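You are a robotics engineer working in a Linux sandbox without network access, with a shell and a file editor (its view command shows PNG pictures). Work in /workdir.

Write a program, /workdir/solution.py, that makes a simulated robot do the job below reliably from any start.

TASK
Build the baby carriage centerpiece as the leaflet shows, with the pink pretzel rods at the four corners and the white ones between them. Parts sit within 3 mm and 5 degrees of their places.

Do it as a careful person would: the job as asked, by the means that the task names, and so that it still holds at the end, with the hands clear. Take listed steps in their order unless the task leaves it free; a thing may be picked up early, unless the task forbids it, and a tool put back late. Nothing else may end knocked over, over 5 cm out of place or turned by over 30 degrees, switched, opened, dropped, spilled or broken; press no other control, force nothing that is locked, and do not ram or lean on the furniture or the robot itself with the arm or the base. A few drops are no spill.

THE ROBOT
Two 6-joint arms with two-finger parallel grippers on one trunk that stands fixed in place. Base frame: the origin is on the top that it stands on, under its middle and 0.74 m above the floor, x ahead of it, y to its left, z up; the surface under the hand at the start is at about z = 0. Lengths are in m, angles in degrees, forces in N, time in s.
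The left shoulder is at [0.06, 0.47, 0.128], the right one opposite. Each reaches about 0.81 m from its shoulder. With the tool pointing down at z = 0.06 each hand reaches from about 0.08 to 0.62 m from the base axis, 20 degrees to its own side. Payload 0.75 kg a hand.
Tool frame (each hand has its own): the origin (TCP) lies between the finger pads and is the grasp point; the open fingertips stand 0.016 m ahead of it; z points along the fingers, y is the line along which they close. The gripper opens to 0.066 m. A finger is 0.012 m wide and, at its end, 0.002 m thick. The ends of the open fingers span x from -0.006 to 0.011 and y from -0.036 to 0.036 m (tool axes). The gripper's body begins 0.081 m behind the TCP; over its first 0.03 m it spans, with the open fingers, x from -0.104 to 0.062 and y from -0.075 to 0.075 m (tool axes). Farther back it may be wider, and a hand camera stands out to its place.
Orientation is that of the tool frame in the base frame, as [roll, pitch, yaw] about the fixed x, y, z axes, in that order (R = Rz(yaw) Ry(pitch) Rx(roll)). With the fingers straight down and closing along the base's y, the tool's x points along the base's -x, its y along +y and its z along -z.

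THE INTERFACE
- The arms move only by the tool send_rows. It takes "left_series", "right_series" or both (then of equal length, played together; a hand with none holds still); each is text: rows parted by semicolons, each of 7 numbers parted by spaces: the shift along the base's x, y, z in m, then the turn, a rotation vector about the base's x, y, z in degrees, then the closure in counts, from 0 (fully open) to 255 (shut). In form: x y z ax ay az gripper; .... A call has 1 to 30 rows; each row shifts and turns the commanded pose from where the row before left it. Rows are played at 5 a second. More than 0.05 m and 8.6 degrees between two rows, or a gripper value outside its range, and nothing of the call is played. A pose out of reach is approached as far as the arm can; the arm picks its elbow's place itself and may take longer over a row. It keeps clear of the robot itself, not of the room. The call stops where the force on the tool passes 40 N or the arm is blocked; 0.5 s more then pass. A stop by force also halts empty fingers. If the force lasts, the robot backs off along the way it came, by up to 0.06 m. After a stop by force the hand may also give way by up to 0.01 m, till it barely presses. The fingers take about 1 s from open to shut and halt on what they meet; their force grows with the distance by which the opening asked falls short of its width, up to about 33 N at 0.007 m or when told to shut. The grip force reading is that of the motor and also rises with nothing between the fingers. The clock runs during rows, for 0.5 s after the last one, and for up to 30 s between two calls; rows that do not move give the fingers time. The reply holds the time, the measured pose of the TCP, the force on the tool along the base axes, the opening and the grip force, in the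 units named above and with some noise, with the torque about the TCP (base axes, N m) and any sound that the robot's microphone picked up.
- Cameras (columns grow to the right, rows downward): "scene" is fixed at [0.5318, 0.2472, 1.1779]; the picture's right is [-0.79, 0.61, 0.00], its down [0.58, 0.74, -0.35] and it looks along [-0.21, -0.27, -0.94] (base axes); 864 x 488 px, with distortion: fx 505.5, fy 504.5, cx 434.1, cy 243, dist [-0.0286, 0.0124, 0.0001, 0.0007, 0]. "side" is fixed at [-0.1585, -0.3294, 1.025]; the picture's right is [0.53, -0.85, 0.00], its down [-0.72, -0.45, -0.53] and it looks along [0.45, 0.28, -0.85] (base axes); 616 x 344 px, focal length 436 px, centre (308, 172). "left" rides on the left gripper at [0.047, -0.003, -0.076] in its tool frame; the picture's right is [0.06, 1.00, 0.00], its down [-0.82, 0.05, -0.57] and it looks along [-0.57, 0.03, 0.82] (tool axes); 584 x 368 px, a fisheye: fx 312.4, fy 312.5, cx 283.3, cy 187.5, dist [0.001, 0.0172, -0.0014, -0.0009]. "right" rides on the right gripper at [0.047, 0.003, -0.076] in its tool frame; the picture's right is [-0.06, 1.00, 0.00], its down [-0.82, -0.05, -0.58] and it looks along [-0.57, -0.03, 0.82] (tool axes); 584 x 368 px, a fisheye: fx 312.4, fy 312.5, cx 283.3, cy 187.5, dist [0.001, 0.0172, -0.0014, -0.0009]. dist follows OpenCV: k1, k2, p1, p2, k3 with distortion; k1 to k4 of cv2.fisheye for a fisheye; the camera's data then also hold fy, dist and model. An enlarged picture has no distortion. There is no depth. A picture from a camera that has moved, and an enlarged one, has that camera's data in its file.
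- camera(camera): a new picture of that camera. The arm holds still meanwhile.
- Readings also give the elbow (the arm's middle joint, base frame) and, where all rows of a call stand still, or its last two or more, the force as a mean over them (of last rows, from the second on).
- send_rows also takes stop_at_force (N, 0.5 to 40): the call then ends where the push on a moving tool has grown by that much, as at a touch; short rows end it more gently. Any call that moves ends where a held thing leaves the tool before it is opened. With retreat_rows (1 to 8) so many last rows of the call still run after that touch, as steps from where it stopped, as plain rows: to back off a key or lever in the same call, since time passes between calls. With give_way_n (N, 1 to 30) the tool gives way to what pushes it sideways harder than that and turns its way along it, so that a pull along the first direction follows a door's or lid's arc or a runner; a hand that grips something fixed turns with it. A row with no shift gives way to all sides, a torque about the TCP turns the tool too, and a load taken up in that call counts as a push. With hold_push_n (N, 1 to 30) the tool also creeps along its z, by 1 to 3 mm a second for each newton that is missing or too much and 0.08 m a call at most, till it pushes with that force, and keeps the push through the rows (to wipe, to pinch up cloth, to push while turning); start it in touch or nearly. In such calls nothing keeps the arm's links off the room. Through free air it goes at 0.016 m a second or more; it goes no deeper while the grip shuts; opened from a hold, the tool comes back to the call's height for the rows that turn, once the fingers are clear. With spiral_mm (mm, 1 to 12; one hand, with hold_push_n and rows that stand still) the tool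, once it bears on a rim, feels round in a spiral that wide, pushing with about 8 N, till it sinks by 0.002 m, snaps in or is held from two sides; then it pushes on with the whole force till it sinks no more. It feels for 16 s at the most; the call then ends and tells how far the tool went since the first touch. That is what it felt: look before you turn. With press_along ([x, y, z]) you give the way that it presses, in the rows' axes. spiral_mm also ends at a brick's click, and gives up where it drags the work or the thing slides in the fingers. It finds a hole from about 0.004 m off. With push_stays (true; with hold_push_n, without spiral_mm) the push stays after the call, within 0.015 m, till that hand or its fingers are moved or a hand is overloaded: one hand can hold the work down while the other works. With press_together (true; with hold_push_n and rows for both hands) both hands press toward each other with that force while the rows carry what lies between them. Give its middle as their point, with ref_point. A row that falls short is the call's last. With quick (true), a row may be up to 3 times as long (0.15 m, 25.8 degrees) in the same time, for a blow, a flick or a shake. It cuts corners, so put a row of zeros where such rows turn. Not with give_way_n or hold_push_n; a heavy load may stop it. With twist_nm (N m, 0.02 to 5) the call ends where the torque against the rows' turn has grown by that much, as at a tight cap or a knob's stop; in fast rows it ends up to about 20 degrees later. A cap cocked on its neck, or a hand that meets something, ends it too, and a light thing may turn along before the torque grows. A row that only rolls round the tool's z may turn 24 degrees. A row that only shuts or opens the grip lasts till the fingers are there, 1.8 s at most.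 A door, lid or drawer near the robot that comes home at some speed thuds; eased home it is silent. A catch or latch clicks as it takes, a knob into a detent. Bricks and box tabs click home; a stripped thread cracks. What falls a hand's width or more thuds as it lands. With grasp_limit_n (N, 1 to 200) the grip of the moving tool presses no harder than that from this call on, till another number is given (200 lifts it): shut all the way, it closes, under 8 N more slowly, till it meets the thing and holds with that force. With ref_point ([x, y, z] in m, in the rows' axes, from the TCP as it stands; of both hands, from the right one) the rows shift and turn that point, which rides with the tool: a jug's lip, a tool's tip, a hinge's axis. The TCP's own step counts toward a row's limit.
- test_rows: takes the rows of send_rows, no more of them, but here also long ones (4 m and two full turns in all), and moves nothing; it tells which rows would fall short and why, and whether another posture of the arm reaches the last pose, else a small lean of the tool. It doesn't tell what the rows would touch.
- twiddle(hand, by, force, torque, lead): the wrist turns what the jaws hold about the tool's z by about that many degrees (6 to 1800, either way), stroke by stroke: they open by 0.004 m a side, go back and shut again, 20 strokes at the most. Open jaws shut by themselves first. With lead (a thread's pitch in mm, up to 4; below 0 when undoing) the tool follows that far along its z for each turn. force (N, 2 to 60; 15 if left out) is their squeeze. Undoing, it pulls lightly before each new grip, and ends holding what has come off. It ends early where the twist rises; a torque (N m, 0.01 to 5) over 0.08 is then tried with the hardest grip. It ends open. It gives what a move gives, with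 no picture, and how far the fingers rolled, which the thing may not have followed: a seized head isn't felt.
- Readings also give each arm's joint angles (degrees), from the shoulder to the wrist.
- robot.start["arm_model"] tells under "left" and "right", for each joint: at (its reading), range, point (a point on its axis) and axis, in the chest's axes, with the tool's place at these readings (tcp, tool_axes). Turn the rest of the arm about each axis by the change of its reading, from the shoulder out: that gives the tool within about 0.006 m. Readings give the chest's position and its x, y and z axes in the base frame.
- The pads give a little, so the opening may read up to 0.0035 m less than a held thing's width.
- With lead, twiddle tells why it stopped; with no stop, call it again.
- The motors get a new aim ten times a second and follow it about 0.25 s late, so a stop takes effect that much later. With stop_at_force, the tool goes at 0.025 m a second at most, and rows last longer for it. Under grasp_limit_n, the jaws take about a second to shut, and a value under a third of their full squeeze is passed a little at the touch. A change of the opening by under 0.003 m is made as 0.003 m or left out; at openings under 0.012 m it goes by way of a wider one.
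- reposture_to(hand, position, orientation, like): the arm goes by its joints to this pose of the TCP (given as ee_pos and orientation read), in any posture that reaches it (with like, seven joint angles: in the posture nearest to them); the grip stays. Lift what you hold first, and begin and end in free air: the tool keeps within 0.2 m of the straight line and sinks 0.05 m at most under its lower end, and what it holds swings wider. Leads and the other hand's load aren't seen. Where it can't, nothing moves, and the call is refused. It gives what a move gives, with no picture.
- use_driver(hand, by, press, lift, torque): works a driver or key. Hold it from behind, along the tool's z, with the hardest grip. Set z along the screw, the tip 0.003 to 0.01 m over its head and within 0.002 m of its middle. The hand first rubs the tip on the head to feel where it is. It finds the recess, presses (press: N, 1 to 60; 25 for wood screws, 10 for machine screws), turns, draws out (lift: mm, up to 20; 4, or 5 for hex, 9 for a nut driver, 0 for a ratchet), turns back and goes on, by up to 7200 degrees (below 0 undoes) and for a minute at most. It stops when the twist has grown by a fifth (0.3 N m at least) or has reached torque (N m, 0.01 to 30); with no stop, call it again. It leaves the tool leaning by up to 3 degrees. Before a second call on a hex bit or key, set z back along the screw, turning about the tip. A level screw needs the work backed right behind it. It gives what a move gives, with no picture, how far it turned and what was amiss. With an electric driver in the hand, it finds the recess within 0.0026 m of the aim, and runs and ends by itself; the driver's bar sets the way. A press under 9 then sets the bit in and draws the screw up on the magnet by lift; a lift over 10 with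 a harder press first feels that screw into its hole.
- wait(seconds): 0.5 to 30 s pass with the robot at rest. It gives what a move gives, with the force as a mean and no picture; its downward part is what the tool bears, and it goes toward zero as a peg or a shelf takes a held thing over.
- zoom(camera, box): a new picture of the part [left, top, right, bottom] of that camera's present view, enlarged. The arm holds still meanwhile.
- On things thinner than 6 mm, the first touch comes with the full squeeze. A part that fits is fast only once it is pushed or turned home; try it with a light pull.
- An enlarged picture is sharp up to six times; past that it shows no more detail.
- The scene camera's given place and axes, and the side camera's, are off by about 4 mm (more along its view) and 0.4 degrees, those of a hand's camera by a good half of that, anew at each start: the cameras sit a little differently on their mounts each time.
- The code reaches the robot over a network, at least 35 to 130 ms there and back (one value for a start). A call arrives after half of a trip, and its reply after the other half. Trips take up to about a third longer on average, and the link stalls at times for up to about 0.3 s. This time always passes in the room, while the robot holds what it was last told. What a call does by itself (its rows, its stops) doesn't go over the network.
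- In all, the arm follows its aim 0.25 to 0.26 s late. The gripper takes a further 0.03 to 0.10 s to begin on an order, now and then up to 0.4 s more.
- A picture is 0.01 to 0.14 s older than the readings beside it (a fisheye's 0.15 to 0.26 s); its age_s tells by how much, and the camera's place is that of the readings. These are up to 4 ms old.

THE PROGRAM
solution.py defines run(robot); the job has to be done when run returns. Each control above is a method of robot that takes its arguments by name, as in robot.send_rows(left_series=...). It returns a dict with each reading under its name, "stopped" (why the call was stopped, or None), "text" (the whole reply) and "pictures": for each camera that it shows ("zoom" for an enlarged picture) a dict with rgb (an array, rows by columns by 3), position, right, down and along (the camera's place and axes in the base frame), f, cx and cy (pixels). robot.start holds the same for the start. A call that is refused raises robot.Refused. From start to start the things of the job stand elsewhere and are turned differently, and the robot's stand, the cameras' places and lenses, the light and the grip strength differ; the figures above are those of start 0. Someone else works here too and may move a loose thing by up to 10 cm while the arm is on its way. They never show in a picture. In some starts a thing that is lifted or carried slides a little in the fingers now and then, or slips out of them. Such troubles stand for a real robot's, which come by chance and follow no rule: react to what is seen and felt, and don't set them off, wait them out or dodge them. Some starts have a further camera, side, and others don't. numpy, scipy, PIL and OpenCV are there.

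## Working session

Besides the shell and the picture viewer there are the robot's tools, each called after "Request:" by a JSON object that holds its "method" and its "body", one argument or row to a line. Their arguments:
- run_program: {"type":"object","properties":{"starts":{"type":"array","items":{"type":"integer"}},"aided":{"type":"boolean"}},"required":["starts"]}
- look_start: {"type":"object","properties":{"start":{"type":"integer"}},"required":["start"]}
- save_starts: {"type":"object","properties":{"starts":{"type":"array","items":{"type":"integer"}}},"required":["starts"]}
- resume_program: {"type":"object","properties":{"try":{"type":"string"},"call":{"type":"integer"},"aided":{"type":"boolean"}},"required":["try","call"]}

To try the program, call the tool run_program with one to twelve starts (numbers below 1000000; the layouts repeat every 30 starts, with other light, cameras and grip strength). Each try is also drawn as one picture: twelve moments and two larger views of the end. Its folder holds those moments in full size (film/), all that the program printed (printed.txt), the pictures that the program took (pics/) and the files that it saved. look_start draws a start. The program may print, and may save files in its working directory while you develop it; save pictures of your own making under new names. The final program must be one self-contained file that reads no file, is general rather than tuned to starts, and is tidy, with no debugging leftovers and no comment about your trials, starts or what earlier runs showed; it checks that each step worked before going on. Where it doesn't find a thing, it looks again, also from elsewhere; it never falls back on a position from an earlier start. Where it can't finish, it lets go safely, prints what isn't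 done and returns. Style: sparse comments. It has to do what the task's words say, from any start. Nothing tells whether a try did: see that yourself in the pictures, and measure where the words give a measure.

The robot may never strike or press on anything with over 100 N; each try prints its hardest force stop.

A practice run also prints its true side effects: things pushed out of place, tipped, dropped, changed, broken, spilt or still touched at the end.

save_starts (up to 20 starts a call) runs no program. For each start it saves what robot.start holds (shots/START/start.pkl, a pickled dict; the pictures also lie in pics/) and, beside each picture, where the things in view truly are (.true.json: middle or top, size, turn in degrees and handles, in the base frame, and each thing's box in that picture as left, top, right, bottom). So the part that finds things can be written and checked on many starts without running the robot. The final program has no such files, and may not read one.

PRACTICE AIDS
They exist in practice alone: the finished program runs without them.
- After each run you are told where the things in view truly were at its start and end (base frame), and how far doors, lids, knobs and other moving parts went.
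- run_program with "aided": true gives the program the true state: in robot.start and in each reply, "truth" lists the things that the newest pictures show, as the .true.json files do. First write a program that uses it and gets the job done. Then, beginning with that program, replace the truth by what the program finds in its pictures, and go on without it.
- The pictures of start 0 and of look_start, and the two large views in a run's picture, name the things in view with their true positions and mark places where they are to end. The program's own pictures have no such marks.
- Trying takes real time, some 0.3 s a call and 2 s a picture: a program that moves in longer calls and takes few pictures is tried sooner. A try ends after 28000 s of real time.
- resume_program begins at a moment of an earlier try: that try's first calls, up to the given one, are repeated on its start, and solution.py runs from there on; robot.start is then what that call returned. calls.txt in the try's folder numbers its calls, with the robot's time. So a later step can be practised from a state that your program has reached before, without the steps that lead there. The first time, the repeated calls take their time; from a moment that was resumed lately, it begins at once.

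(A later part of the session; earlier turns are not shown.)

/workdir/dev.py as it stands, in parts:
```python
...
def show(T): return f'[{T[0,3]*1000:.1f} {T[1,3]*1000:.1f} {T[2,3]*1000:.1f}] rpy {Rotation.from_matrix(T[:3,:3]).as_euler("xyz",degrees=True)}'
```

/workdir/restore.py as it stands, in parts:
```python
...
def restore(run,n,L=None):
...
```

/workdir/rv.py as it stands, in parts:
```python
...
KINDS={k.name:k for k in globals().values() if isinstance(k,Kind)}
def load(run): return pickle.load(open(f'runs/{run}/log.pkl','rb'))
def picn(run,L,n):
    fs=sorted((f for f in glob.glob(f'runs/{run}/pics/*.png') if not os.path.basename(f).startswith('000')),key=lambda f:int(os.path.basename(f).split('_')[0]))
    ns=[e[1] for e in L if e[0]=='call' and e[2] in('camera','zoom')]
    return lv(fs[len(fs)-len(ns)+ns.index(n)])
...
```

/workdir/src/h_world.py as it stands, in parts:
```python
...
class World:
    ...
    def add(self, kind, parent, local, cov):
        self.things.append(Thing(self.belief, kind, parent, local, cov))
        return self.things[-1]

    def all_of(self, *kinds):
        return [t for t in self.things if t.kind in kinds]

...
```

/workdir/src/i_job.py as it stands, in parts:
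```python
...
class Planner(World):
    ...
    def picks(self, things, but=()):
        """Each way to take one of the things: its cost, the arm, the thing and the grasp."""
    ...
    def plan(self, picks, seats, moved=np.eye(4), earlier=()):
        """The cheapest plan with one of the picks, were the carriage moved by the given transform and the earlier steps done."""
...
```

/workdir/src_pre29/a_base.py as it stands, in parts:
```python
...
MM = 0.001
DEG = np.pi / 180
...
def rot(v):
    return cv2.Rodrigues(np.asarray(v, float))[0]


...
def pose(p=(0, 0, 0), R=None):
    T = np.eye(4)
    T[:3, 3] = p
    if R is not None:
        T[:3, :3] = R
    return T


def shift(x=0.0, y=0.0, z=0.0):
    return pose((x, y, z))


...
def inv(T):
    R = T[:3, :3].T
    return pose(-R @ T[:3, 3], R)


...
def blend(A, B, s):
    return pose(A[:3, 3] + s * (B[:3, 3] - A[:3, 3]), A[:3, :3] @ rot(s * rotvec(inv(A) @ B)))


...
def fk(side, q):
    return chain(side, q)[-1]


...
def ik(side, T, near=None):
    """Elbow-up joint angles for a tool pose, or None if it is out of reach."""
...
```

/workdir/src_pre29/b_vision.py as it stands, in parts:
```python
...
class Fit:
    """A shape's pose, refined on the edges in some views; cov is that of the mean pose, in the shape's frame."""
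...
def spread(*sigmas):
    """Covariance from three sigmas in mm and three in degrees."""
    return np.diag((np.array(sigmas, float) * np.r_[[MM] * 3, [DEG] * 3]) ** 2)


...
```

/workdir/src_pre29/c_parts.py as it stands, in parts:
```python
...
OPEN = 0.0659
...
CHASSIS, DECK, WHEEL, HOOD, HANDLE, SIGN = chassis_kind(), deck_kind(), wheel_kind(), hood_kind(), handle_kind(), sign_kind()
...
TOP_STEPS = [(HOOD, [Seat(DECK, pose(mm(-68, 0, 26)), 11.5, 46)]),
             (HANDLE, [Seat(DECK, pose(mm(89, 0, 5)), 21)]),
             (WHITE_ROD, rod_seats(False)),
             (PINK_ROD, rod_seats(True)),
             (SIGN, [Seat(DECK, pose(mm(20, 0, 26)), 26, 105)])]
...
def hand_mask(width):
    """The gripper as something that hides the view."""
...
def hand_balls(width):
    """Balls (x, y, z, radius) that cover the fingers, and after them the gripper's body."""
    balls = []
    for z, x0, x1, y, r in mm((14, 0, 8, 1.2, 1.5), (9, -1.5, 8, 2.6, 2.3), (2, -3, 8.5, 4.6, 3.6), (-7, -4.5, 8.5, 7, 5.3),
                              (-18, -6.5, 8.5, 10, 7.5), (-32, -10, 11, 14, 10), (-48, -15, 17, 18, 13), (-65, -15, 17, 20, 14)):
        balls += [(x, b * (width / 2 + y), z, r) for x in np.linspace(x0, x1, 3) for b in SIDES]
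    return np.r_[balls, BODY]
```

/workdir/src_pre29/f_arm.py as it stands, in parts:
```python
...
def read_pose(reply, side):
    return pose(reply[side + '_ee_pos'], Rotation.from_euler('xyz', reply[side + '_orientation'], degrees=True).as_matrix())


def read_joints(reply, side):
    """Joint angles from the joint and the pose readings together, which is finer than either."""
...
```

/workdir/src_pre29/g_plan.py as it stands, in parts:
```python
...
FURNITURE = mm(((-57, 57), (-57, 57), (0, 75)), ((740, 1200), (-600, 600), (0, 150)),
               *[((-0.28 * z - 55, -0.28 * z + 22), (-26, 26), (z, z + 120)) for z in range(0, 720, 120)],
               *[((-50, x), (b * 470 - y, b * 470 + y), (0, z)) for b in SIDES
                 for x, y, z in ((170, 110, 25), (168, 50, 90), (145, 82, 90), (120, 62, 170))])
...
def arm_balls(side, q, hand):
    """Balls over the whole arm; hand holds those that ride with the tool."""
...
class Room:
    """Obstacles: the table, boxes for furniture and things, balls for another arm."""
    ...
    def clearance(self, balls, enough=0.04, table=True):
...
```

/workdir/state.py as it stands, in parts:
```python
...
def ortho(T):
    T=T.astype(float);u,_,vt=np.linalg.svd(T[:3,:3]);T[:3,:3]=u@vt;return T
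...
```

View /workdir/runs/029_start24/film.png

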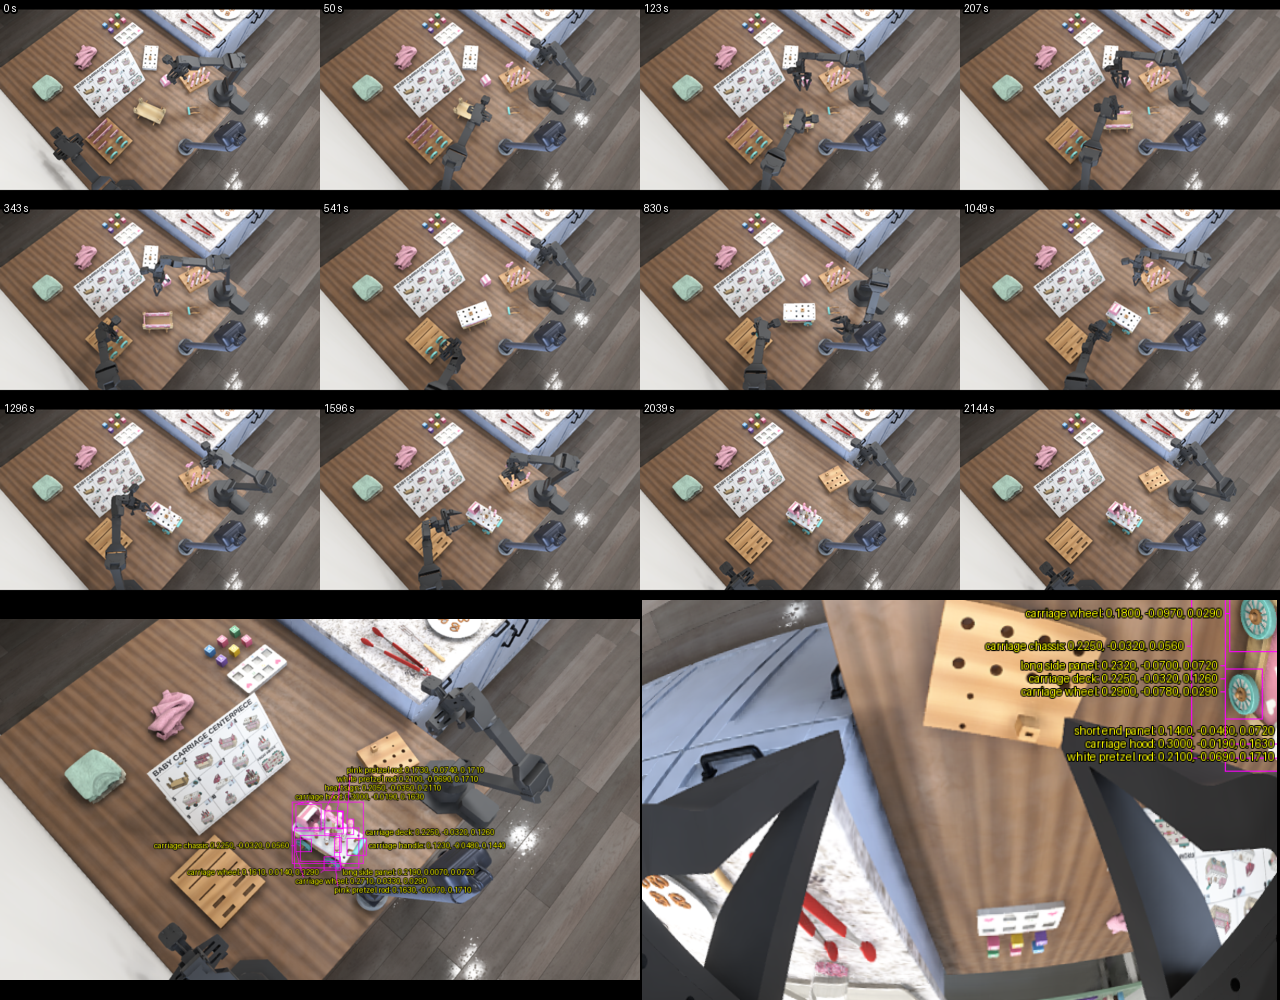

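```bash
cd /workdir && awk '$1>=558' runs/029_start24/trace.txt | grep -E "plan|inspect|nudge|touch|STOP|JUMP" | cut -c1-150 | head -60; cat > tmp/t97.py <<'E'
from state import *
run='029_start24';L=load(run)
for e in L:
    if e[0]=='fit' and e[1]>556 and e[2]['kind'] in('deck','chassis'):
        f=e[2];v=picn(run,L,e[1]);v.T=f['camT']
        th=[(nm,ortho(T)) for nm,T in f['things']];h=[T for nm,T in th if nm=='hood'][0]
        oth=[(KINDS[nm].shape,T) for nm,T in th if nm not in('hood',)]+[(hand_mask(a[2]),fk(s,a[0]+a[1])) for s,a in f['arms'].items()]
        if f['kind']=='deck' and f['support']>.6:
            h=f['T']@inv(ortho(f['prior']))@h
            g=Fit(HOOD.shape,h,[v],spread(.5,.5,.5,.3,.3,.3),oth,1*MM)
            if g.count>120: print(e[1],f['cam'][0],round(g.support,2),end=' | ')
E
./py tmp/t97.py
```

```text
558 945s inspect hood True [-0.   -0.28 -0.34 -0.16 -0.04 -0.38] 0.2 0.41 doubt 0.24
581 1008s inspect wheel True [-0.38  0.01 -1.47  0.08 -0.57  0.44] 1.52 0.45 doubt 0.17
584 1014s inspect wheel True [-0.18 -0.82 -0.24 -0.41  0.03 -0.16] 0.87 0.44 doubt 0.44
586 1014s inspect wheel True [-0.04  1.81 -1.44  0.04 -0.11  0.51] 2.32 0.51 doubt 0.17
590 1025s inspect wheel True [-0.14  1.15 -1.99  0.09  0.07  0.59] 2.3 0.6 doubt 0.11
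596 1041s inspect wheel True [-0.01 -1.45 -0.39 -1.04  0.08  0.39] 1.5 1.11 doubt 0.13
597 1041s inspect deck True [ 0.77  0.07  0.53  0.55 -0.34  0.45] 0.83 0.79 doubt 0.46
597 1041s touch up wheel 2.56 1.15 2.0
620 1082s inspect wheel True [ 0.04 -0.77 -0.39 -0.26 -0.54 -0.31] 0.39 0.4 doubt 0.32
620 1082s plan handle right 3.25 [89.  0.  5.] tilt 40.0
664 1151s inspect handle True [ 0.3  -0.24 -0.03  0.06  1.47 -0.7 ] 1.36 1.63 doubt 0.48
667 1151s plan white rod right 0.07 [20. 34.  6.] tilt 15.0
708 1223s inspect white rod True [-0.49 -0.86  0.23 -0.05  0.2   0.57] 0.87 0.21 doubt 0.16
708 1223s plan white rod right 0.07 [58.  0.  6.] tilt 15.0
744 1287s inspect white rod True [ 1.02 -0.35  0.43 -0.02 -0.15 -0.36] 1.01 0.15 doubt 0.12
744 1287s plan white rod right 0.14 [-18.   0.   6.] tilt 15.0
777 1351s JUMPED
780 1354s JUMPED
783 1358s JUMPED
786 1361s JUMPED
795 1380s JUMPED
802 1397s JUMPED
810 1406s JUMPED
810 1406s JUMPED
850 1459s inspect white rod True [ 0.42  0.35  0.29  0.67 -0.07  0.25] 0.61 0.68 doubt 0.15
850 1459s plan white rod right 0.39 [ 20. -34.   6.] tilt 15.0
884 1521s inspect white rod True [0.52 0.32 0.37 0.51 0.51 0.26] 1.2 0.73 doubt 0.13
887 1521s plan pink rod right 0.11 [58. 34.  6.] tilt 0.0
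921 1582s inspect pink rod True [-0.63 -0.52  0.61 -0.15  0.29  0.03] 0.76 0.32 doubt 0.28
921 1582s plan pink rod right 0.21 [ 58. -34.   6.] tilt 15.0
957 1649s inspect pink rod True [-0.06 -0.06  0.52  0.52 -0.07 -0.22] 0.84 0.52 doubt 0.13
957 1649s plan pink rod right 0.25 [-18.  34.   6.] tilt 15.0
999 1727s JUMPED
1000 1727s inspect pink rod True [-0.18  0.63 -0.08  0.25  0.12 -0.51] 0.35 0.27 doubt 0.21
1000 1727s plan pink rod right 0.76 [-18. -34.   6.] tilt 30.0
1035 1792s inspect pink rod True [-0.29 -0.2   0.39 -0.09 -0.34  0.26] 0.79 0.35 doubt 0.18
1038 1792s plan sign right 0.79 [20.  0. 26.] tilt 60.0
1080 1862s inspect sign True [ 0.77 -0.59  0.   -0.05 -2.98 -0.27] 3.69 2.99 doubt 0.21
1083 1867s inspect sign True [ 1.18 -0.44 -0.08 -0.05 -3.12  0.08] 3.46 3.12 doubt 0.22
1093 1886s nudge 0 [-7.21 -0.31 -0.35] right 30.0
1100 1897s inspect sign True [ 0.6  -0.23 -0.37 -2.11 -0.1  -0.05] 2.93 2.11 doubt 0.19
1103 1900s inspect sign True [ 0.27 -0.74 -0.55 -2.36  0.07  0.02] 2.78 2.36 doubt 0.17
1112 1917s nudge 1 [ 0.49  5.68 -0.72] right 30.0
1119 1929s inspect sign True [ 0.67 -0.21 -0.68 -2.08 -0.01 -0.57] 2.95 2.16 doubt 0.33
1122 1934s inspect sign True [ 0.64 -0.43 -0.65 -2.16 -0.01 -0.4 ] 2.85 2.2 doubt 0.21
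1130 1950s nudge 1 [ 0.63  5.43 -0.76] right 30.0
1137 1962s JUMPED
1138 1962s inspect sign True [ 0.52 -0.37 -0.56 -0.09 -0.   -0.21] 0.57 0.23 doubt 0.21
1140 1962s inspect wheel True [-0.56  0.09 -0.67  0.2  -0.7   0.37] 0.88 0.42 doubt 0.29
1143 1972s inspect wheel True [-0.29 -0.88 -0.17 -0.01  0.15 -0.34] 0.94 0.34 doubt 0.27
1145 1972s inspect wheel True [-0.34  0.63 -0.82  0.06 -0.36 -0.12] 1.09 0.13 doubt 0.38
1148 1978s inspect wheel True [ 0.01 -0.73 -0.94  0.1   0.22 -0.1 ] 1.19 0.14 doubt 0.35
1150 1978s inspect sign True [ 0.61 -0.29 -0.79 -0.18  0.09 -0.35] 0.74 0.4 doubt 0.3
1152 1978s inspect white rod True [-0.01  0.    0.    0.69 -0.06  0.34] 0.79 0.69 doubt 0.17
1154 1978s inspect pink rod True [-0.81 -0.43  0.25  0.31  0.47  0.04] 0.86 0.56 doubt 0.21
1156 1978s inspect white rod True [ 1.05 -0.22  0.64  0.01 -0.29 -0.47] 0.99 0.29 doubt 0.26
1158 1978s inspect white rod True [ 0.83  0.83  0.08  0.78 -0.21  0.24] 0.6 0.81 doubt 0.17
1160 1978s inspect pink rod True [-0.3  -0.73  0.31  0.11  0.45  0.04] 0.94 0.47 doubt 0.18
1162 1978s inspect white rod True [-0.17  0.35  0.2   0.41  0.73  0.05] 0.7 0.84 doubt 0.2
1164 1978s inspect pink rod True [ 0.11  1.3   0.17  0.3  -0.27 -0.78] 0.99 0.41 doubt 0.13
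558 r 0.92 | 568 r 0.9 | 570 r 0.9 | 641 l 0.03 | 645 l 0.02 | 649 l 0.02 | 652 l 0.02 | 655 l 0.03 | 658 l 0.02 | 690 l 0.05 | 690 r 0.16 | 694 l 0.04 | 694 r 0.14 | 696 l 0.06 | 696 r 0.16 | 698 l 0.06 | 698 r 0.15 | 701 l 0.04 | 701 r 0.21 | 704 l 0.05 | 707 l 0.02 | 708 r 0.27 | 730 l 0.05 | 734 l 0.05 | 737 l 0.05 | 737 r 0.17 | 740 l 0.04 | 740 r 0.24 | 743 l 0.01 | 744 r 0.23 | 767 l 0.07 | 771 l 0.06 | 774 l 0.05 | 777 l 0.06 | 780 l 0.03 | 783 l 0.06 | 786 l 0.05 | 792 l 0.07 | 795 l 0.04 | 799 l 0.09 | 837 l 0.11 | 840 l 0.14 | 843 l 0.12 | 846 l 0.13 | 849 r 0.13 | 850 l 0.08 | 870 l 0.09 | 870 r 0.16 | 874 l 0.09 | 874 r 0.16 | 877 l 0.09 | 877 r 0.15 | 880 l 0.1 | 880 r 0.21 | 883 l 0.08 | 884 r 0.16 | 908 r 0.21 | 911 r 0.21 | 920 l 0.08 | 943 l 0.05 | 943 r 0.25 | 947 l 0.06 | 947 r 0.22 | 950 l 0.05 | 950 r 0.23 | 953 l 0.1 | 953 r 0.26 | 978 l 0.09 | 978 r 0.07 | 982 l 0.07 | 982 r 0.09 | 986 l 0.09 | 986 r 0.08 | 989 l 0.08 | 989 r 0.09 | 992 l 0.07 | 992 r 0.05 | 995 l 0.09 | 998 r 0.07 | 999 l 0.09 | 1000 s 0.16 | 1021 l 0.04 | 1025 l 0.05 | 1028 l 0.06 | 1031 l 0.04 | 1034 l 0.09 | 1035 r 0.11 | 1061 l 0.08 | 1062 s 0.16 | 1066 l 0.08 | 1067 s 0.15 | 1070 l 0.08 | 1071 s 0.16 | 1074 l 0.08 | 1075 s 0.16 | 1079 l 0.13 | 1080 s 0.16 | 1083 l 0.12 | 1099 r 0.16 | 1100 l 0.14 | 1102 r 0.15 | 1103 l 0.11 | 1118 r 0.23 | 1119 l 0.12 | 1121 r 0.31 | 1122 l 0.14 | 1136 r 0.19 | 1138 s 0.14 | 1150 l 0.15 | 1152 l 0.1 | 1157 l 0.1 | 1161 l 0.14 | 1162 s 0.15 | 1164 l 0.1 | 1165 l 0.09 | 1166 s 0.16 | 1167 l 0.09 | 1169 r 0.9 | 1170 l 0.8 | 1172 s 0.84 | 
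```

```bash
cd /workdir && sed -n 228,236p runs/029_start24/trace.txt | cut -c1-200; cat > tmp/t98.py <<'E'
from rv import *
run='029_start24';L=load(run)
for e in L:
    if e[0]=='call' and 562<=e[1]<=600:
        r=e[4]
        if e[2]=='send_rows':
            s='left' if 'left_series' in e[3] else 'right'
            print(e[1],s,len(e[3][s+'_series'].split(';')),r[s+'_ee_pos'],r[s+'_orientation'],r[s+'_wrist_force'],r[s+'_gripper_width'])
        else: print(e[1],e[2],e[3].get('camera'))
E
./py tmp/t98.py; ./py rv.py 029_start24 566 568 570 578 581 584 590 597 1169 s=480 c=3
```

```text
558 945s inspect hood True [-0.   -0.28 -0.34 -0.16 -0.04 -0.38] 0.2 0.41 doubt 0.24
562 945s shove [ 0.22 -0.03] -171.0 right deck [3.8  0.   0.   0.07 0.62 0.   0.05 0.98 1.5  0.3 ] [1.75 0.   0.   0.08 0.32 0.   0.05 0.1  0.81 0.78]
568 982s close in deck 0.91 [  1.55  -0.94 -45.45   0.52   0.01  -0.2 ]
570 984s close in deck 0.86 [  1.08  -0.96 -22.22   0.26  -0.01  -0.02]
574 991s gripped deck 21.4 [ 0.6   0.17 -0.59  0.1  -0.04 -0.03]
578 1000s shoved [-2.5   0.59  0.01  0.01  0.    0.9 ]
579 1000s vantage left [0.13 0.23 0.18] hidden 0.0 score 0.61
581 1008s inspect wheel True [-0.38  0.01 -1.47  0.08 -0.57  0.44] 1.52 0.45 doubt 0.17
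582 1008s vantage right [-0.05 -0.2   0.25] hidden 0.0 score 0.48
562 zoom scene
563 left 30 [0.3368, 0.4801, 0.2459] [142.0, 3.8, 153.6] [0.1, -0.5, -5.8] 0.0651
564 left 21 [0.1753, 0.4711, 0.301] [-179.7, 10.8, -179.4] [-1.3, 2.9, -2.6] 0.0651
565 right 24 [0.248, -0.0479, 0.2229] [180.0, 0.4, -44.5] [-4.0, -9.9, -6.4] 0.037
566 camera right
567 right 7 [0.2497, -0.0467, 0.1954] [-179.4, 0.2, -44.1] [0.4, 0.5, -0.7] 0.037
568 zoom right
569 right 6 [0.2493, -0.046, 0.1723] [-179.7, 0.3, -44.3] [1.2, 5.2, 0.9] 0.037
570 zoom right
571 right 5 [0.2485, -0.0459, 0.1617] [-179.9, 0.3, -44.3] [1.7, 2.3, -1.0] 0.037
572 right 5 [0.2489, -0.0459, 0.1508] [-179.7, 0.4, -44.3] [3.3, 7.2, 2.3] 0.037
573 right 3 [0.249, -0.046, 0.1508] [-179.7, 0.3, -44.3] [-0.7, -1.1, 0.5] 0.0214
574 right 3 [0.249, -0.0461, 0.1508] [-179.7, 0.3, -44.3] [0.2, -0.5, 0.7] 0.0214
575 right 22 [0.2032, -0.0313, 0.1511] [179.9, 0.0, -78.8] [-1.0, -5.4, -5.6] 0.0214
576 right 2 [0.2029, -0.0304, 0.151] [180.0, 0.2, -79.3] [2.3, 5.2, -0.2] 0.0376
577 right 11 [0.2046, -0.0309, 0.2015] [179.9, 0.0, -78.8] [0.9, 1.8, 0.3] 0.0376
578 camera right
579 zoom scene
580 left 26 [0.2771, 0.1741, 0.1592] [-119.4, -34.1, 154.8] [-3.9, 2.2, -1.9] 0.0651
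581 zoom left
582 zoom side
583 right 25 [0.14, -0.2268, 0.2265] [-179.6, 23.7, -103.4] [-0.9, 3.0, 0.3] 0.0659
584 zoom right
585 zoom left
586 zoom scene
587 zoom left
588 right 30 [0.1704, 0.0284, 0.1832] [-179.2, 22.5, -176.8] [-0.2, -20.6, -7.1] 0.0659
589 right 4 [0.1701, 0.0303, 0.1836] [-179.7, 23.0, -178.2] [0.3, 3.2, 1.6] 0.0659
590 zoom right
591 right 17 [0.1529, -0.1167, 0.226] [179.3, 22.6, -163.8] [-0.3, 0.1, -1.4] 0.0659
592 zoom right
593 left 15 [0.3064, 0.0635, 0.2232] [-143.4, 4.5, 149.0] [6.5, -6.3, 4.6] 0.0651
594 zoom left
595 right 25 [0.3039, -0.2224, 0.2212] [145.8, 7.4, -146.2] [-2.9, -1.2, -1.4] 0.0659
596 zoom right
597 zoom right
598 left 30 [0.2655, 0.0838, 0.1153] [-176.1, 55.3, 106.8] [-0.1, -3.0, 4.9] 0.0651
599 left 8 [0.2663, 0.0851, 0.0864] [-176.1, 55.0, 107.1] [-2.3, 2.4, -2.6] 0.0651
600 camera left
```

View /workdir/tmp/a.png

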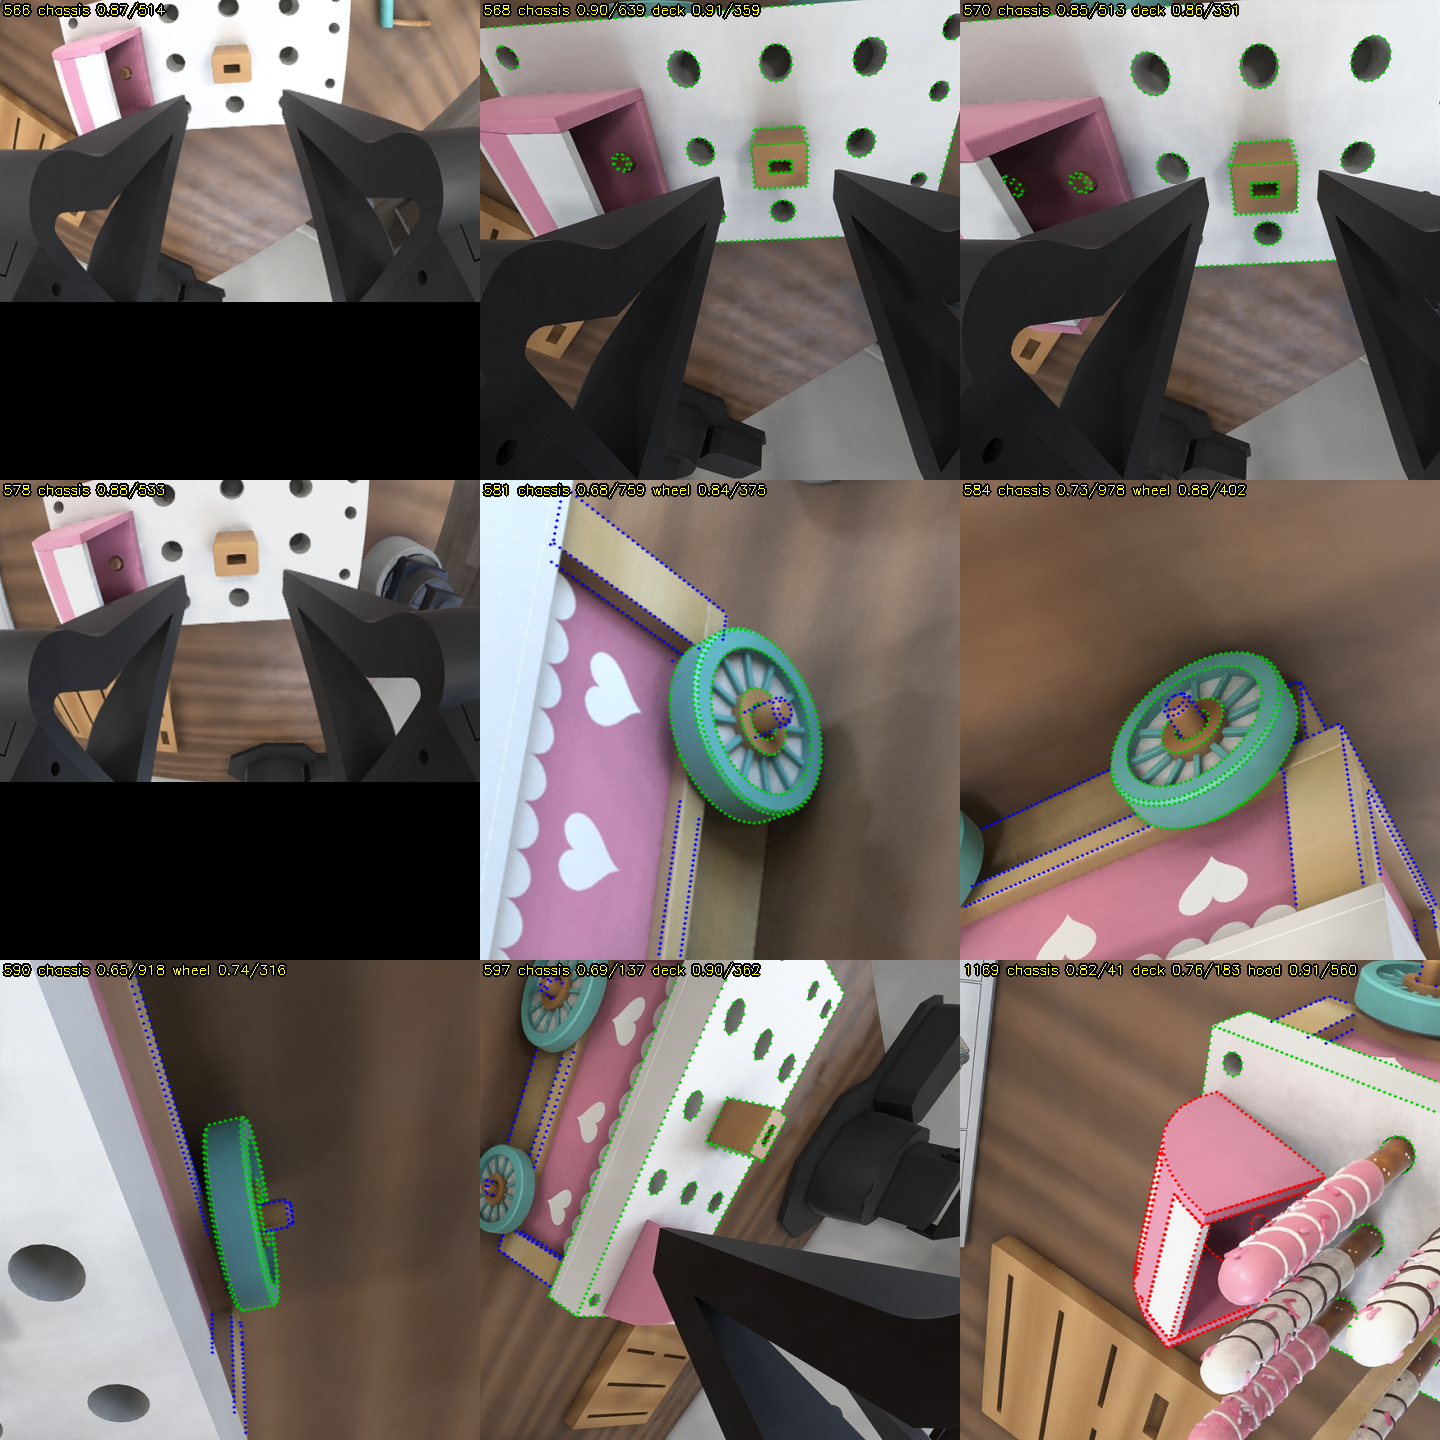

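```bash
cd /workdir && cat > tmp/clear.py <<'E'
"""clearance of each move to one kind of thing: RUN kind n0 n1"""
from state import *
run,kind,n0,n1=sys.argv[1],sys.argv[2],int(sys.argv[3]),int(sys.argv[4]);L=load(run)
last={};f=None
for e in L:
    if e[0]=='fit': f=e[2]
    if e[0]=='call' and e[2] in('send_rows','reposture_to'):
        r=e[4]
        if e[2]=='send_rows' and n0<=e[1]<=n1:
            s='left' if 'left_series' in e[3] else 'right';T=read_pose(last[s],s);q=read_joints(last[s],s);off=f['arms'][s][1]
            room=Room([(KINDS[nm],ortho(X)) for nm,X in f['things'] if nm==kind]);room.half[:len(FURNITURE)]=0;room.centre[:len(FURNITURE)]=9;c=[]
            for row in e[3][s+'_series'].split(';'):
                v=np.array(row.split(),float);G=pose(T[:3,3]+v[:3],rot(v[3:6]*DEG)@T[:3,:3])
                for t in(.33,.67,1):
                    q2=ik(s,blend(T,G,t),q);q=q if q2 is None else q2
                    c.append(room.clearance(arm_balls(s,q+off,hand_balls(r[s+'_gripper_width'])),.2,False))
                T=G
            print(e[1],s,len(c)//3,'min %.0f at row %d'%(min(c)/MM,np.argmin(c)//3),r[s+'_ee_pos'],r[s+'_wrist_force'])
        for s in('left','right'):
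            if s+'_ee_pos' in r: last[s]=r
E
./py tmp/clear.py 029_start24 hood 575 641 | awk '$5<60'; cat > tmp/t97.py <<'E'
from state import *
run='029_start24';L=load(run);done=set()
for e in L:
    if e[0]=='fit' and 570<e[1]<642 and e[1] not in done and e[2]['kind']=='chassis':
        done.add(e[1]);f=e[2];v=picn(run,L,e[1]);v.T=f['camT']
        th=[(nm,ortho(T)) for nm,T in f['things']];h=[T for nm,T in th if nm=='hood'][0]
        oth=[(KINDS[nm].shape,T) for nm,T in th if nm not in('hood',)]+[(hand_mask(a[2]),fk(s,a[0]+a[1])) for s,a in f['arms'].items()]
        h=f['T']@inv(ortho(f['prior']))@h
        g=Fit(HOOD.shape,h,[v],spread(.5,.5,.5,.3,.3,.3),oth,1*MM)
        if g.count>20: print(e[1],f['cam'][0],round(g.support,2),g.count,end=' | ')
E
./py tmp/t97.py
```

```text
575 right 22 min 20 at row 0 [0.2032, -0.0313, 0.1511] [-1.0, -5.4, -5.6]
576 right 2 min 31 at row 0 [0.2029, -0.0304, 0.151] [2.3, 5.2, -0.2]
577 right 11 min 31 at row 0 [0.2046, -0.0309, 0.2015] [0.9, 1.8, 0.3]
583 right 25 min 20 at row 0 [0.14, -0.2268, 0.2265] [-0.9, 3.0, 0.3]
593 left 15 min 48 at row 14 [0.3064, 0.0635, 0.2232] [6.5, -6.3, 4.6]
598 left 30 min 26 at row 11 [0.2655, 0.0838, 0.1153] [-0.1, -3.0, 4.9]
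603 left 6 min 56 at row 2 [0.2728, 0.0585, 0.0541] [3.7, -0.7, -1.8]
605 left 5 min 49 at row 2 [0.2739, 0.0512, 0.0489] [0.7, 0.6, 1.0]
606 left 5 min 51 at row 1 [0.2728, 0.0511, 0.0476] [0.0, 0.6, -0.2]
607 left 6 min 39 at row 2 [0.2729, 0.0415, 0.0401] [0.1, 0.0, -1.4]
608 left 5 min 40 at row 1 [0.2745, 0.0417, 0.0395] [-0.1, 0.1, -2.8]
609 left 3 min 42 at row 0 [0.275, 0.042, 0.0392] [-0.6, -0.4, 0.2]
610 left 3 min 41 at row 0 [0.275, 0.0419, 0.0394] [0.2, -1.1, 0.0]
611 right 30 min 31 at row 16 [0.1434, 0.0097, 0.2212] [0.3, -17.5, -7.7]
615 left 5 min 38 at row 2 [0.2758, 0.0397, 0.0395] [0.0, 1.2, 0.4]
618 left 2 min 40 at row 0 [0.2758, 0.0395, 0.0397] [1.8, 0.7, -1.0]
619 left 11 min 41 at row 0 [0.2698, 0.079, 0.0706] [3.0, -4.0, -4.1]
621 right 30 min 44 at row 15 [0.1556, -0.2205, 0.0968] [-2.4, -6.0, 0.2]
623 right 7 min 54 at row 0 [0.156, -0.2237, 0.0676] [-1.7, -2.1, -1.6]
625 right 7 min 55 at row 0 [0.1489, -0.2309, 0.047] [0.9, 0.5, -1.2]
633 left 30 min 39 at row 14 [0.2001, 0.1253, 0.2819] [-0.4, -1.7, -6.7]
635 right 30 min 40 at row 22 [0.1411, -0.0756, 0.2016] [-6.4, -14.3, -5.8]
636 right 17 min 37 at row 16 [0.1359, -0.0242, 0.1974] [-0.8, -1.5, -2.4]
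639 right 6 min 15 at row 2 [0.1395, -0.0253, 0.184] [-3.7, -8.4, -4.0]
578 r 0.89 264 | 586 s 0.81 353 | 594 l 0.84 468 | 597 r 0.91 47 | 600 l 0.73 67 | 614 r 0.05 199 | 617 r 0.08 192 | 638 l 0.02 238 | 
```

```bash
cd /workdir && sed -i 's/562<=e\[1\]<=600/598<=e[1]<=616/' tmp/t98.py && ./py tmp/t98.py; ./py rv.py 029_start24 600 602 604 613 614 617 s=480 c=3 raw=1; grep -n "def hand_balls" -B1 -A22 src/c_parts.py; ls runs/029_start24/film
```

```text
598 left 30 [0.2655, 0.0838, 0.1153] [-176.1, 55.3, 106.8] [-0.1, -3.0, 4.9] 0.0651
599 left 8 [0.2663, 0.0851, 0.0864] [-176.1, 55.0, 107.1] [-2.3, 2.4, -2.6] 0.0651
600 camera left
601 left 6 [0.2687, 0.0774, 0.0661] [-175.6, 55.4, 107.8] [2.7, -1.0, -2.5] 0.0651
602 zoom left
603 left 6 [0.2728, 0.0585, 0.0541] [-175.5, 55.5, 108.0] [3.7, -0.7, -1.8] 0.0651
604 zoom left
605 left 5 [0.2739, 0.0512, 0.0489] [-175.7, 55.5, 108.2] [0.7, 0.6, 1.0] 0.0651
606 left 5 [0.2728, 0.0511, 0.0476] [-176.0, 55.2, 107.5] [0.0, 0.6, -0.2] 0.0651
607 left 6 [0.2729, 0.0415, 0.0401] [-175.5, 55.1, 107.8] [0.1, 0.0, -1.4] 0.0651
608 left 5 [0.2745, 0.0417, 0.0395] [-175.5, 55.1, 108.1] [-0.1, 0.1, -2.8] 0.0651
609 left 3 [0.275, 0.042, 0.0392] [-175.7, 55.0, 108.1] [-0.6, -0.4, 0.2] 0.0546
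610 left 3 [0.275, 0.0419, 0.0394] [-175.7, 55.0, 108.1] [0.2, -1.1, 0.0] 0.0546
611 right 30 [0.1434, 0.0097, 0.2212] [-178.7, 21.6, -162.2] [0.3, -17.5, -7.7] 0.0659
612 right 4 [0.1402, 0.0124, 0.2234] [-178.9, 22.4, -162.2] [0.0, -0.1, -1.9] 0.0659
613 zoom right
614 zoom left
615 left 5 [0.2758, 0.0397, 0.0395] [-175.4, 55.2, 107.1] [0.0, 1.2, 0.4] 0.0546
616 zoom right
309-
310:def hand_balls(width):
311-    """Balls (x, y, z, radius) that cover the fingers, and after them the gripper's body."""
312-    balls = []
313-    for z, x0, x1, y, r in mm((14, 0, 8, 1.2, 1.5), (9, -1.5, 8, 2.6, 2.3), (2, -3, 8.5, 4.6, 3.6), (-7, -4.5, 8.5, 7, 5.3),
314-                              (-18, -6.5, 8.5, 10, 7.5), (-32, -10, 11, 14, 10), (-48, -15, 17, 18, 13), (-65, -15, 17, 20, 14)):
315-        balls += [(x, b * (width / 2 + y), z, r) for x in np.linspace(x0, x1, 3) for b in SIDES]
316-    return np.r_[balls, BODY]
00_0s.png
01_50s.png
02_123s.png
03_207s.png
04_343s.png
05_541s.png
06_830s.png
07_1049s.png
08_1296s.png
09_1596s.png
10_2039s.png
11_2144s.png
```

View /workdir/tmp/a.png

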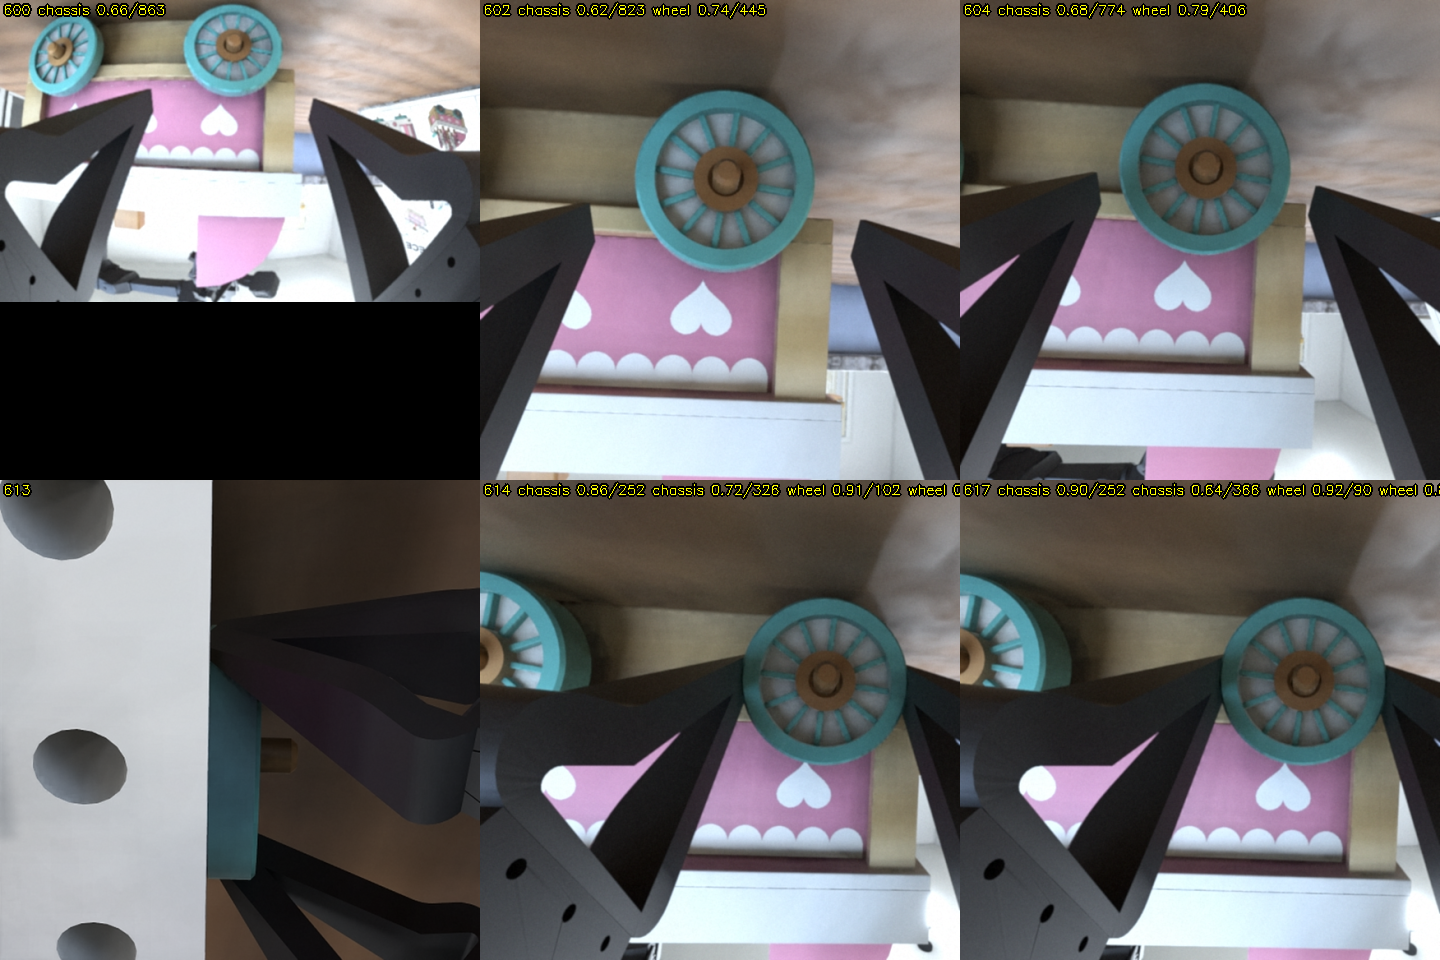

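```bash
cd /workdir && cat > tmp/t97.py <<'E'
from state import *
run='029_start24';L=load(run);done=set();lastpic={}
for e in L:
    if e[0]=='call' and e[2] in('zoom','camera'): lastpic[e[3]['camera']]=e[1]
    if e[0]=='fit' and 598<e[1]<710 and lastpic[e[2]['cam']] not in done and e[2]['kind']=='chassis':
        f=e[2];n=lastpic[f['cam']];done.add(n);v=picn(run,L,n);v.T=f['camT']
        th=[(nm,ortho(T)) for nm,T in f['things']];h=[T for nm,T in th if nm=='hood'][0]
        oth=[(KINDS[nm].shape,T) for nm,T in th if nm not in('hood',)]+[(hand_mask(a[2]),fk(s,a[0]+a[1])) for s,a in f['arms'].items()]
        h=f['T']@inv(ortho(f['prior']))@h
        g=Fit(HOOD.shape,h,[v],spread(.5,.5,.5,.3,.3,.3),oth,1*MM)
        if g.count>10: print(n,f['cam'][0],round(g.support,2),g.count,end=' | ')
E
./py tmp/t97.py; echo; ./py tmp/clear.py 029_start24 hood 611 692 | awk '$5<45'
```

```text
600 l 0.73 67 | 604 l 0.91 16 | 637 l 0.75 143 | 686 l 0.01 187 | 687 r 0.12 245 | 690 r 0.18 168 | 694 r 0.18 164 | 696 r 0.15 151 | 698 r 0.14 159 | 701 r 0.22 158 | 704 r 0.21 127 | 708 r 0.25 190 | 
611 right 30 min 31 at row 16 [0.1434, 0.0097, 0.2212] [0.3, -17.5, -7.7]
615 left 5 min 38 at row 2 [0.2758, 0.0397, 0.0395] [0.0, 1.2, 0.4]
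618 left 2 min 40 at row 0 [0.2758, 0.0395, 0.0397] [1.8, 0.7, -1.0]
619 left 11 min 41 at row 0 [0.2698, 0.079, 0.0706] [3.0, -4.0, -4.1]
621 right 30 min 44 at row 15 [0.1556, -0.2205, 0.0968] [-2.4, -6.0, 0.2]
633 left 30 min 39 at row 14 [0.2001, 0.1253, 0.2819] [-0.4, -1.7, -6.7]
635 right 30 min 40 at row 22 [0.1411, -0.0756, 0.2016] [-6.4, -14.3, -5.8]
636 right 17 min 37 at row 16 [0.1359, -0.0242, 0.1974] [-0.8, -1.5, -2.4]
639 right 6 min 15 at row 2 [0.1395, -0.0253, 0.184] [-3.7, -8.4, -4.0]
642 right 5 min 20 at row 4 [0.1386, -0.0247, 0.1808] [5.2, 11.7, 3.8]
643 right 5 min 15 at row 1 [0.1397, -0.0258, 0.1781] [1.1, 1.2, -0.6]
646 right 5 min 19 at row 4 [0.1393, -0.0252, 0.178] [1.2, 2.4, -0.5]
647 right 5 min 19 at row 4 [0.1392, -0.0252, 0.1804] [4.1, 9.1, 2.7]
650 right 8 min 6 at row 4 [0.137, -0.0255, 0.1746] [3.5, 8.0, 7.9]
653 right 6 min 8 at row 2 [0.1391, -0.0252, 0.1774] [-4.8, -9.7, -5.2]
656 right 8 min -4 at row 4 [0.1397, -0.0253, 0.1667] [-1.5, -1.7, -2.9]
659 right 8 min -6 at row 2 [0.1401, -0.0247, 0.1539] [6.2, 11.4, 5.8]
662 right 2 min -5 at row 0 [0.1411, -0.0245, 0.1527] [6.2, 12.5, 1.6]
663 right 11 min -18 at row 5 [0.177, -0.0186, 0.1904] [3.4, 4.8, 2.4]
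668 right 30 min 8 at row 0 [0.2527, -0.1328, 0.2602] [8.6, 13.4, 4.5]
683 left 17 min 41 at row 13 [0.2989, 0.0384, 0.2562] [3.8, -2.2, 0.5]
```

```bash
cd /workdir && awk '$1>=620 && $1<=664' runs/029_start24/trace.txt | cut -c1-170; cat > tmp/t99.py <<'E'
from restore import *
run='029_start24';L=load(run);w=restore(run,620,L)
h=w.all_of(HANDLE)[0];p=w.plan(w.picks([h]),TOP_STEPS[1][1]);print(p.cost,p.arm.side,p.grasp.width)
T=p.base.T@p.placed@p.grasp.T;print(show(T))
room=Room([(t.kind,t.T) for t in w.things if t is not h])
for b in np.arange(0,.051,.01):
    balls=arm_balls('right',ik('right',T@shift(z=-b)),hand_balls(OPEN));c=[room.clearance(x[None]) for x in balls];k=np.argmin(c)
    print(round(b,2),round(min(c)/MM,1),k,(hand_balls(OPEN)[k]/MM).round())
f=[e[2] for e in L if e[0]=='fit' and e[1]==661][-1];a=f['arms']['right'];print(show(fk('right',a[0]+a[1])))
E
./py tmp/t99.py; grep -n "^BODY" -B3 -A8 src/c_parts.py
```

```text
620 1082s inspect wheel True [ 0.04 -0.77 -0.39 -0.26 -0.54 -0.31] 0.39 0.4 doubt 0.32
620 1082s plan handle right 3.25 [89.  0.  5.] tilt 40.0
624 1093s close in handle 0.92 [ -0.1   -1.39 -46.59  -0.1   -0.01  -0.02]
626 1095s close in handle 0.94 [ -0.41  -0.98 -23.76  -0.14  -0.16  -0.01]
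631 1103s gripped handle 5.9 [-0.17 -0.19 -0.78  0.01 -0.09 -0.21]
632 1106s lifted 5.9
632 1106s vantage left [0.07 0.25 0.18] hidden 0.0 score 1.08
638 1125s watch [0.76 0.98] [0.77 0.83] [42.4   3.22] 0.52 [-0.59  0.61 -1.12]
641 1128s watch [0.87 0.97] [0.76 0.8 ] [28.83  1.4 ] 0.18 [-0.1   0.19  0.04]
645 1131s watch [0.82 0.97] [0.71 0.82] [23.08  1.57] 0.15 [0.21 0.07 0.37]
649 1135s watch [0.85 0.97] [0.73 0.82] [24.94  0.88] 0.13 [0.03 0.12 0.27]
652 1138s rethink handle 2 0.6 0.51 [-2.04  0.16  2.94  0.15  1.17 -0.59]
652 1138s watch [0.78 0.94] [0.73 0.83] [20.44  1.82] 0.21 [0.56 5.36 0.73]
652 1138s peck 0 [0. 0. 0.] -0.56
655 1140s watch [0.88 0.97] [0.73 0.82] [23.56  1.24] 0.16 [-0.2   0.46 -0.9 ]
658 1143s rethink handle 2 0.76 0.44 [ 0.04 -0.02  3.07 -0.08  0.05 -0.38]
658 1143s watch [0.84 0.93] [0.73 0.84] [12.85  0.59] 0.22 [-0.16  0.1  -0.3 ]
658 1143s peck 1 [0.78 0.09 0.  ] -8.15
661 1146s rethink handle 2 0.78 0.53 [ 0.8  -0.21  1.49 -0.17 -1.98 -0.4 ]
661 1146s watch [0.86 0.84] [0.76 0.86] [0.28 0.62] 0.31 [-0.21 -0.4  -0.29]
664 1151s inspect handle True [ 0.3  -0.24 -0.03  0.06  1.47 -0.7 ] 1.36 1.63 doubt 0.48
3.2519768711615176 right 0.007
[134.9 -23.1 152.6] rpy [179.53  40.33   9.26]
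0.0 8.1 59 [  42.    0. -104.   22.]
0.01 9.4 59 [  42.    0. -104.   22.]
0.02 5.7 58 [ 50.   0. -80.  17.]
0.03 5.7 58 [ 50.   0. -80.  17.]
0.04 9.7 58 [ 50.   0. -80.  17.]
0.05 16.4 58 [ 50.   0. -80.  17.]
[137.7 -23.2 152.0] rpy [-179.2    47.52   10.72]
260-    return [Seat(DECK, pose(mm(x, y, 6)), 20, 60) for x, y in ROD_HOLES if (x != 20 and y != 0) == corner]
261-
262-
263:BODY_STEPS = [(LONG_PANEL, [Seat(CHASSIS, pose(mm(0, b * 39, 45)), 55) for b in SIDES]),
264-              (END_PANEL, [Seat(CHASSIS, flat(a * 0.086, 0, np.pi / 2, 0.045), 55) for a in SIDES])]
265-DECK_STEP = DECK, [Seat(CHASSIS, pose(mm(0, 0, 100)), 12)]
266-WHEEL_STEPS = {b: (WHEEL, [Seat(CHASSIS, pose(mm(a * 56, b * 56, 30)), 22, way=b * EY) for a in SIDES]) for b in SIDES}
267-TOP_STEPS = [(HOOD, [Seat(DECK, pose(mm(-68, 0, 26)), 11.5, 46)]),
268-             (HANDLE, [Seat(DECK, pose(mm(89, 0, 5)), 21)]),
269-             (WHITE_ROD, rod_seats(False)),
270-             (PINK_ROD, rod_seats(True)),
271-             (SIGN, [Seat(DECK, pose(mm(20, 0, 26)), 26, 105)])]
--
303-    return s.tube(mm(0, 0, -225), mm(0, 0, -130), 0.042, ROBOT, weight=0)
304-
305-
306:BODY = mm(*[(x, y, -104, 27) for x in (-17, 4) for y in (-54, -27, 0, 27, 54)], (50, 0, -80, 17), (42, 0, -104, 22),
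307-          (-55, 0, -122, 28), (-78, 0, -103, 31), (-72, 0, -130, 28), (0, 0, -145, 42), (0, 0, -175, 42), (0, 0, -205, 45))
308-
309-
310-def hand_balls(width):
311-    """Balls (x, y, z, radius) that cover the fingers, and after them the gripper's body."""
312-    balls = []
313-    for z, x0, x1, y, r in mm((14, 0, 8, 1.2, 1.5), (9, -1.5, 8, 2.6, 2.3), (2, -3, 8.5, 4.6, 3.6), (-7, -4.5, 8.5, 7, 5.3),
314-                              (-18, -6.5, 8.5, 10, 7.5), (-32, -10, 11, 14, 10), (-48, -15, 17, 18, 13), (-65, -15, 17, 20, 14)):
```

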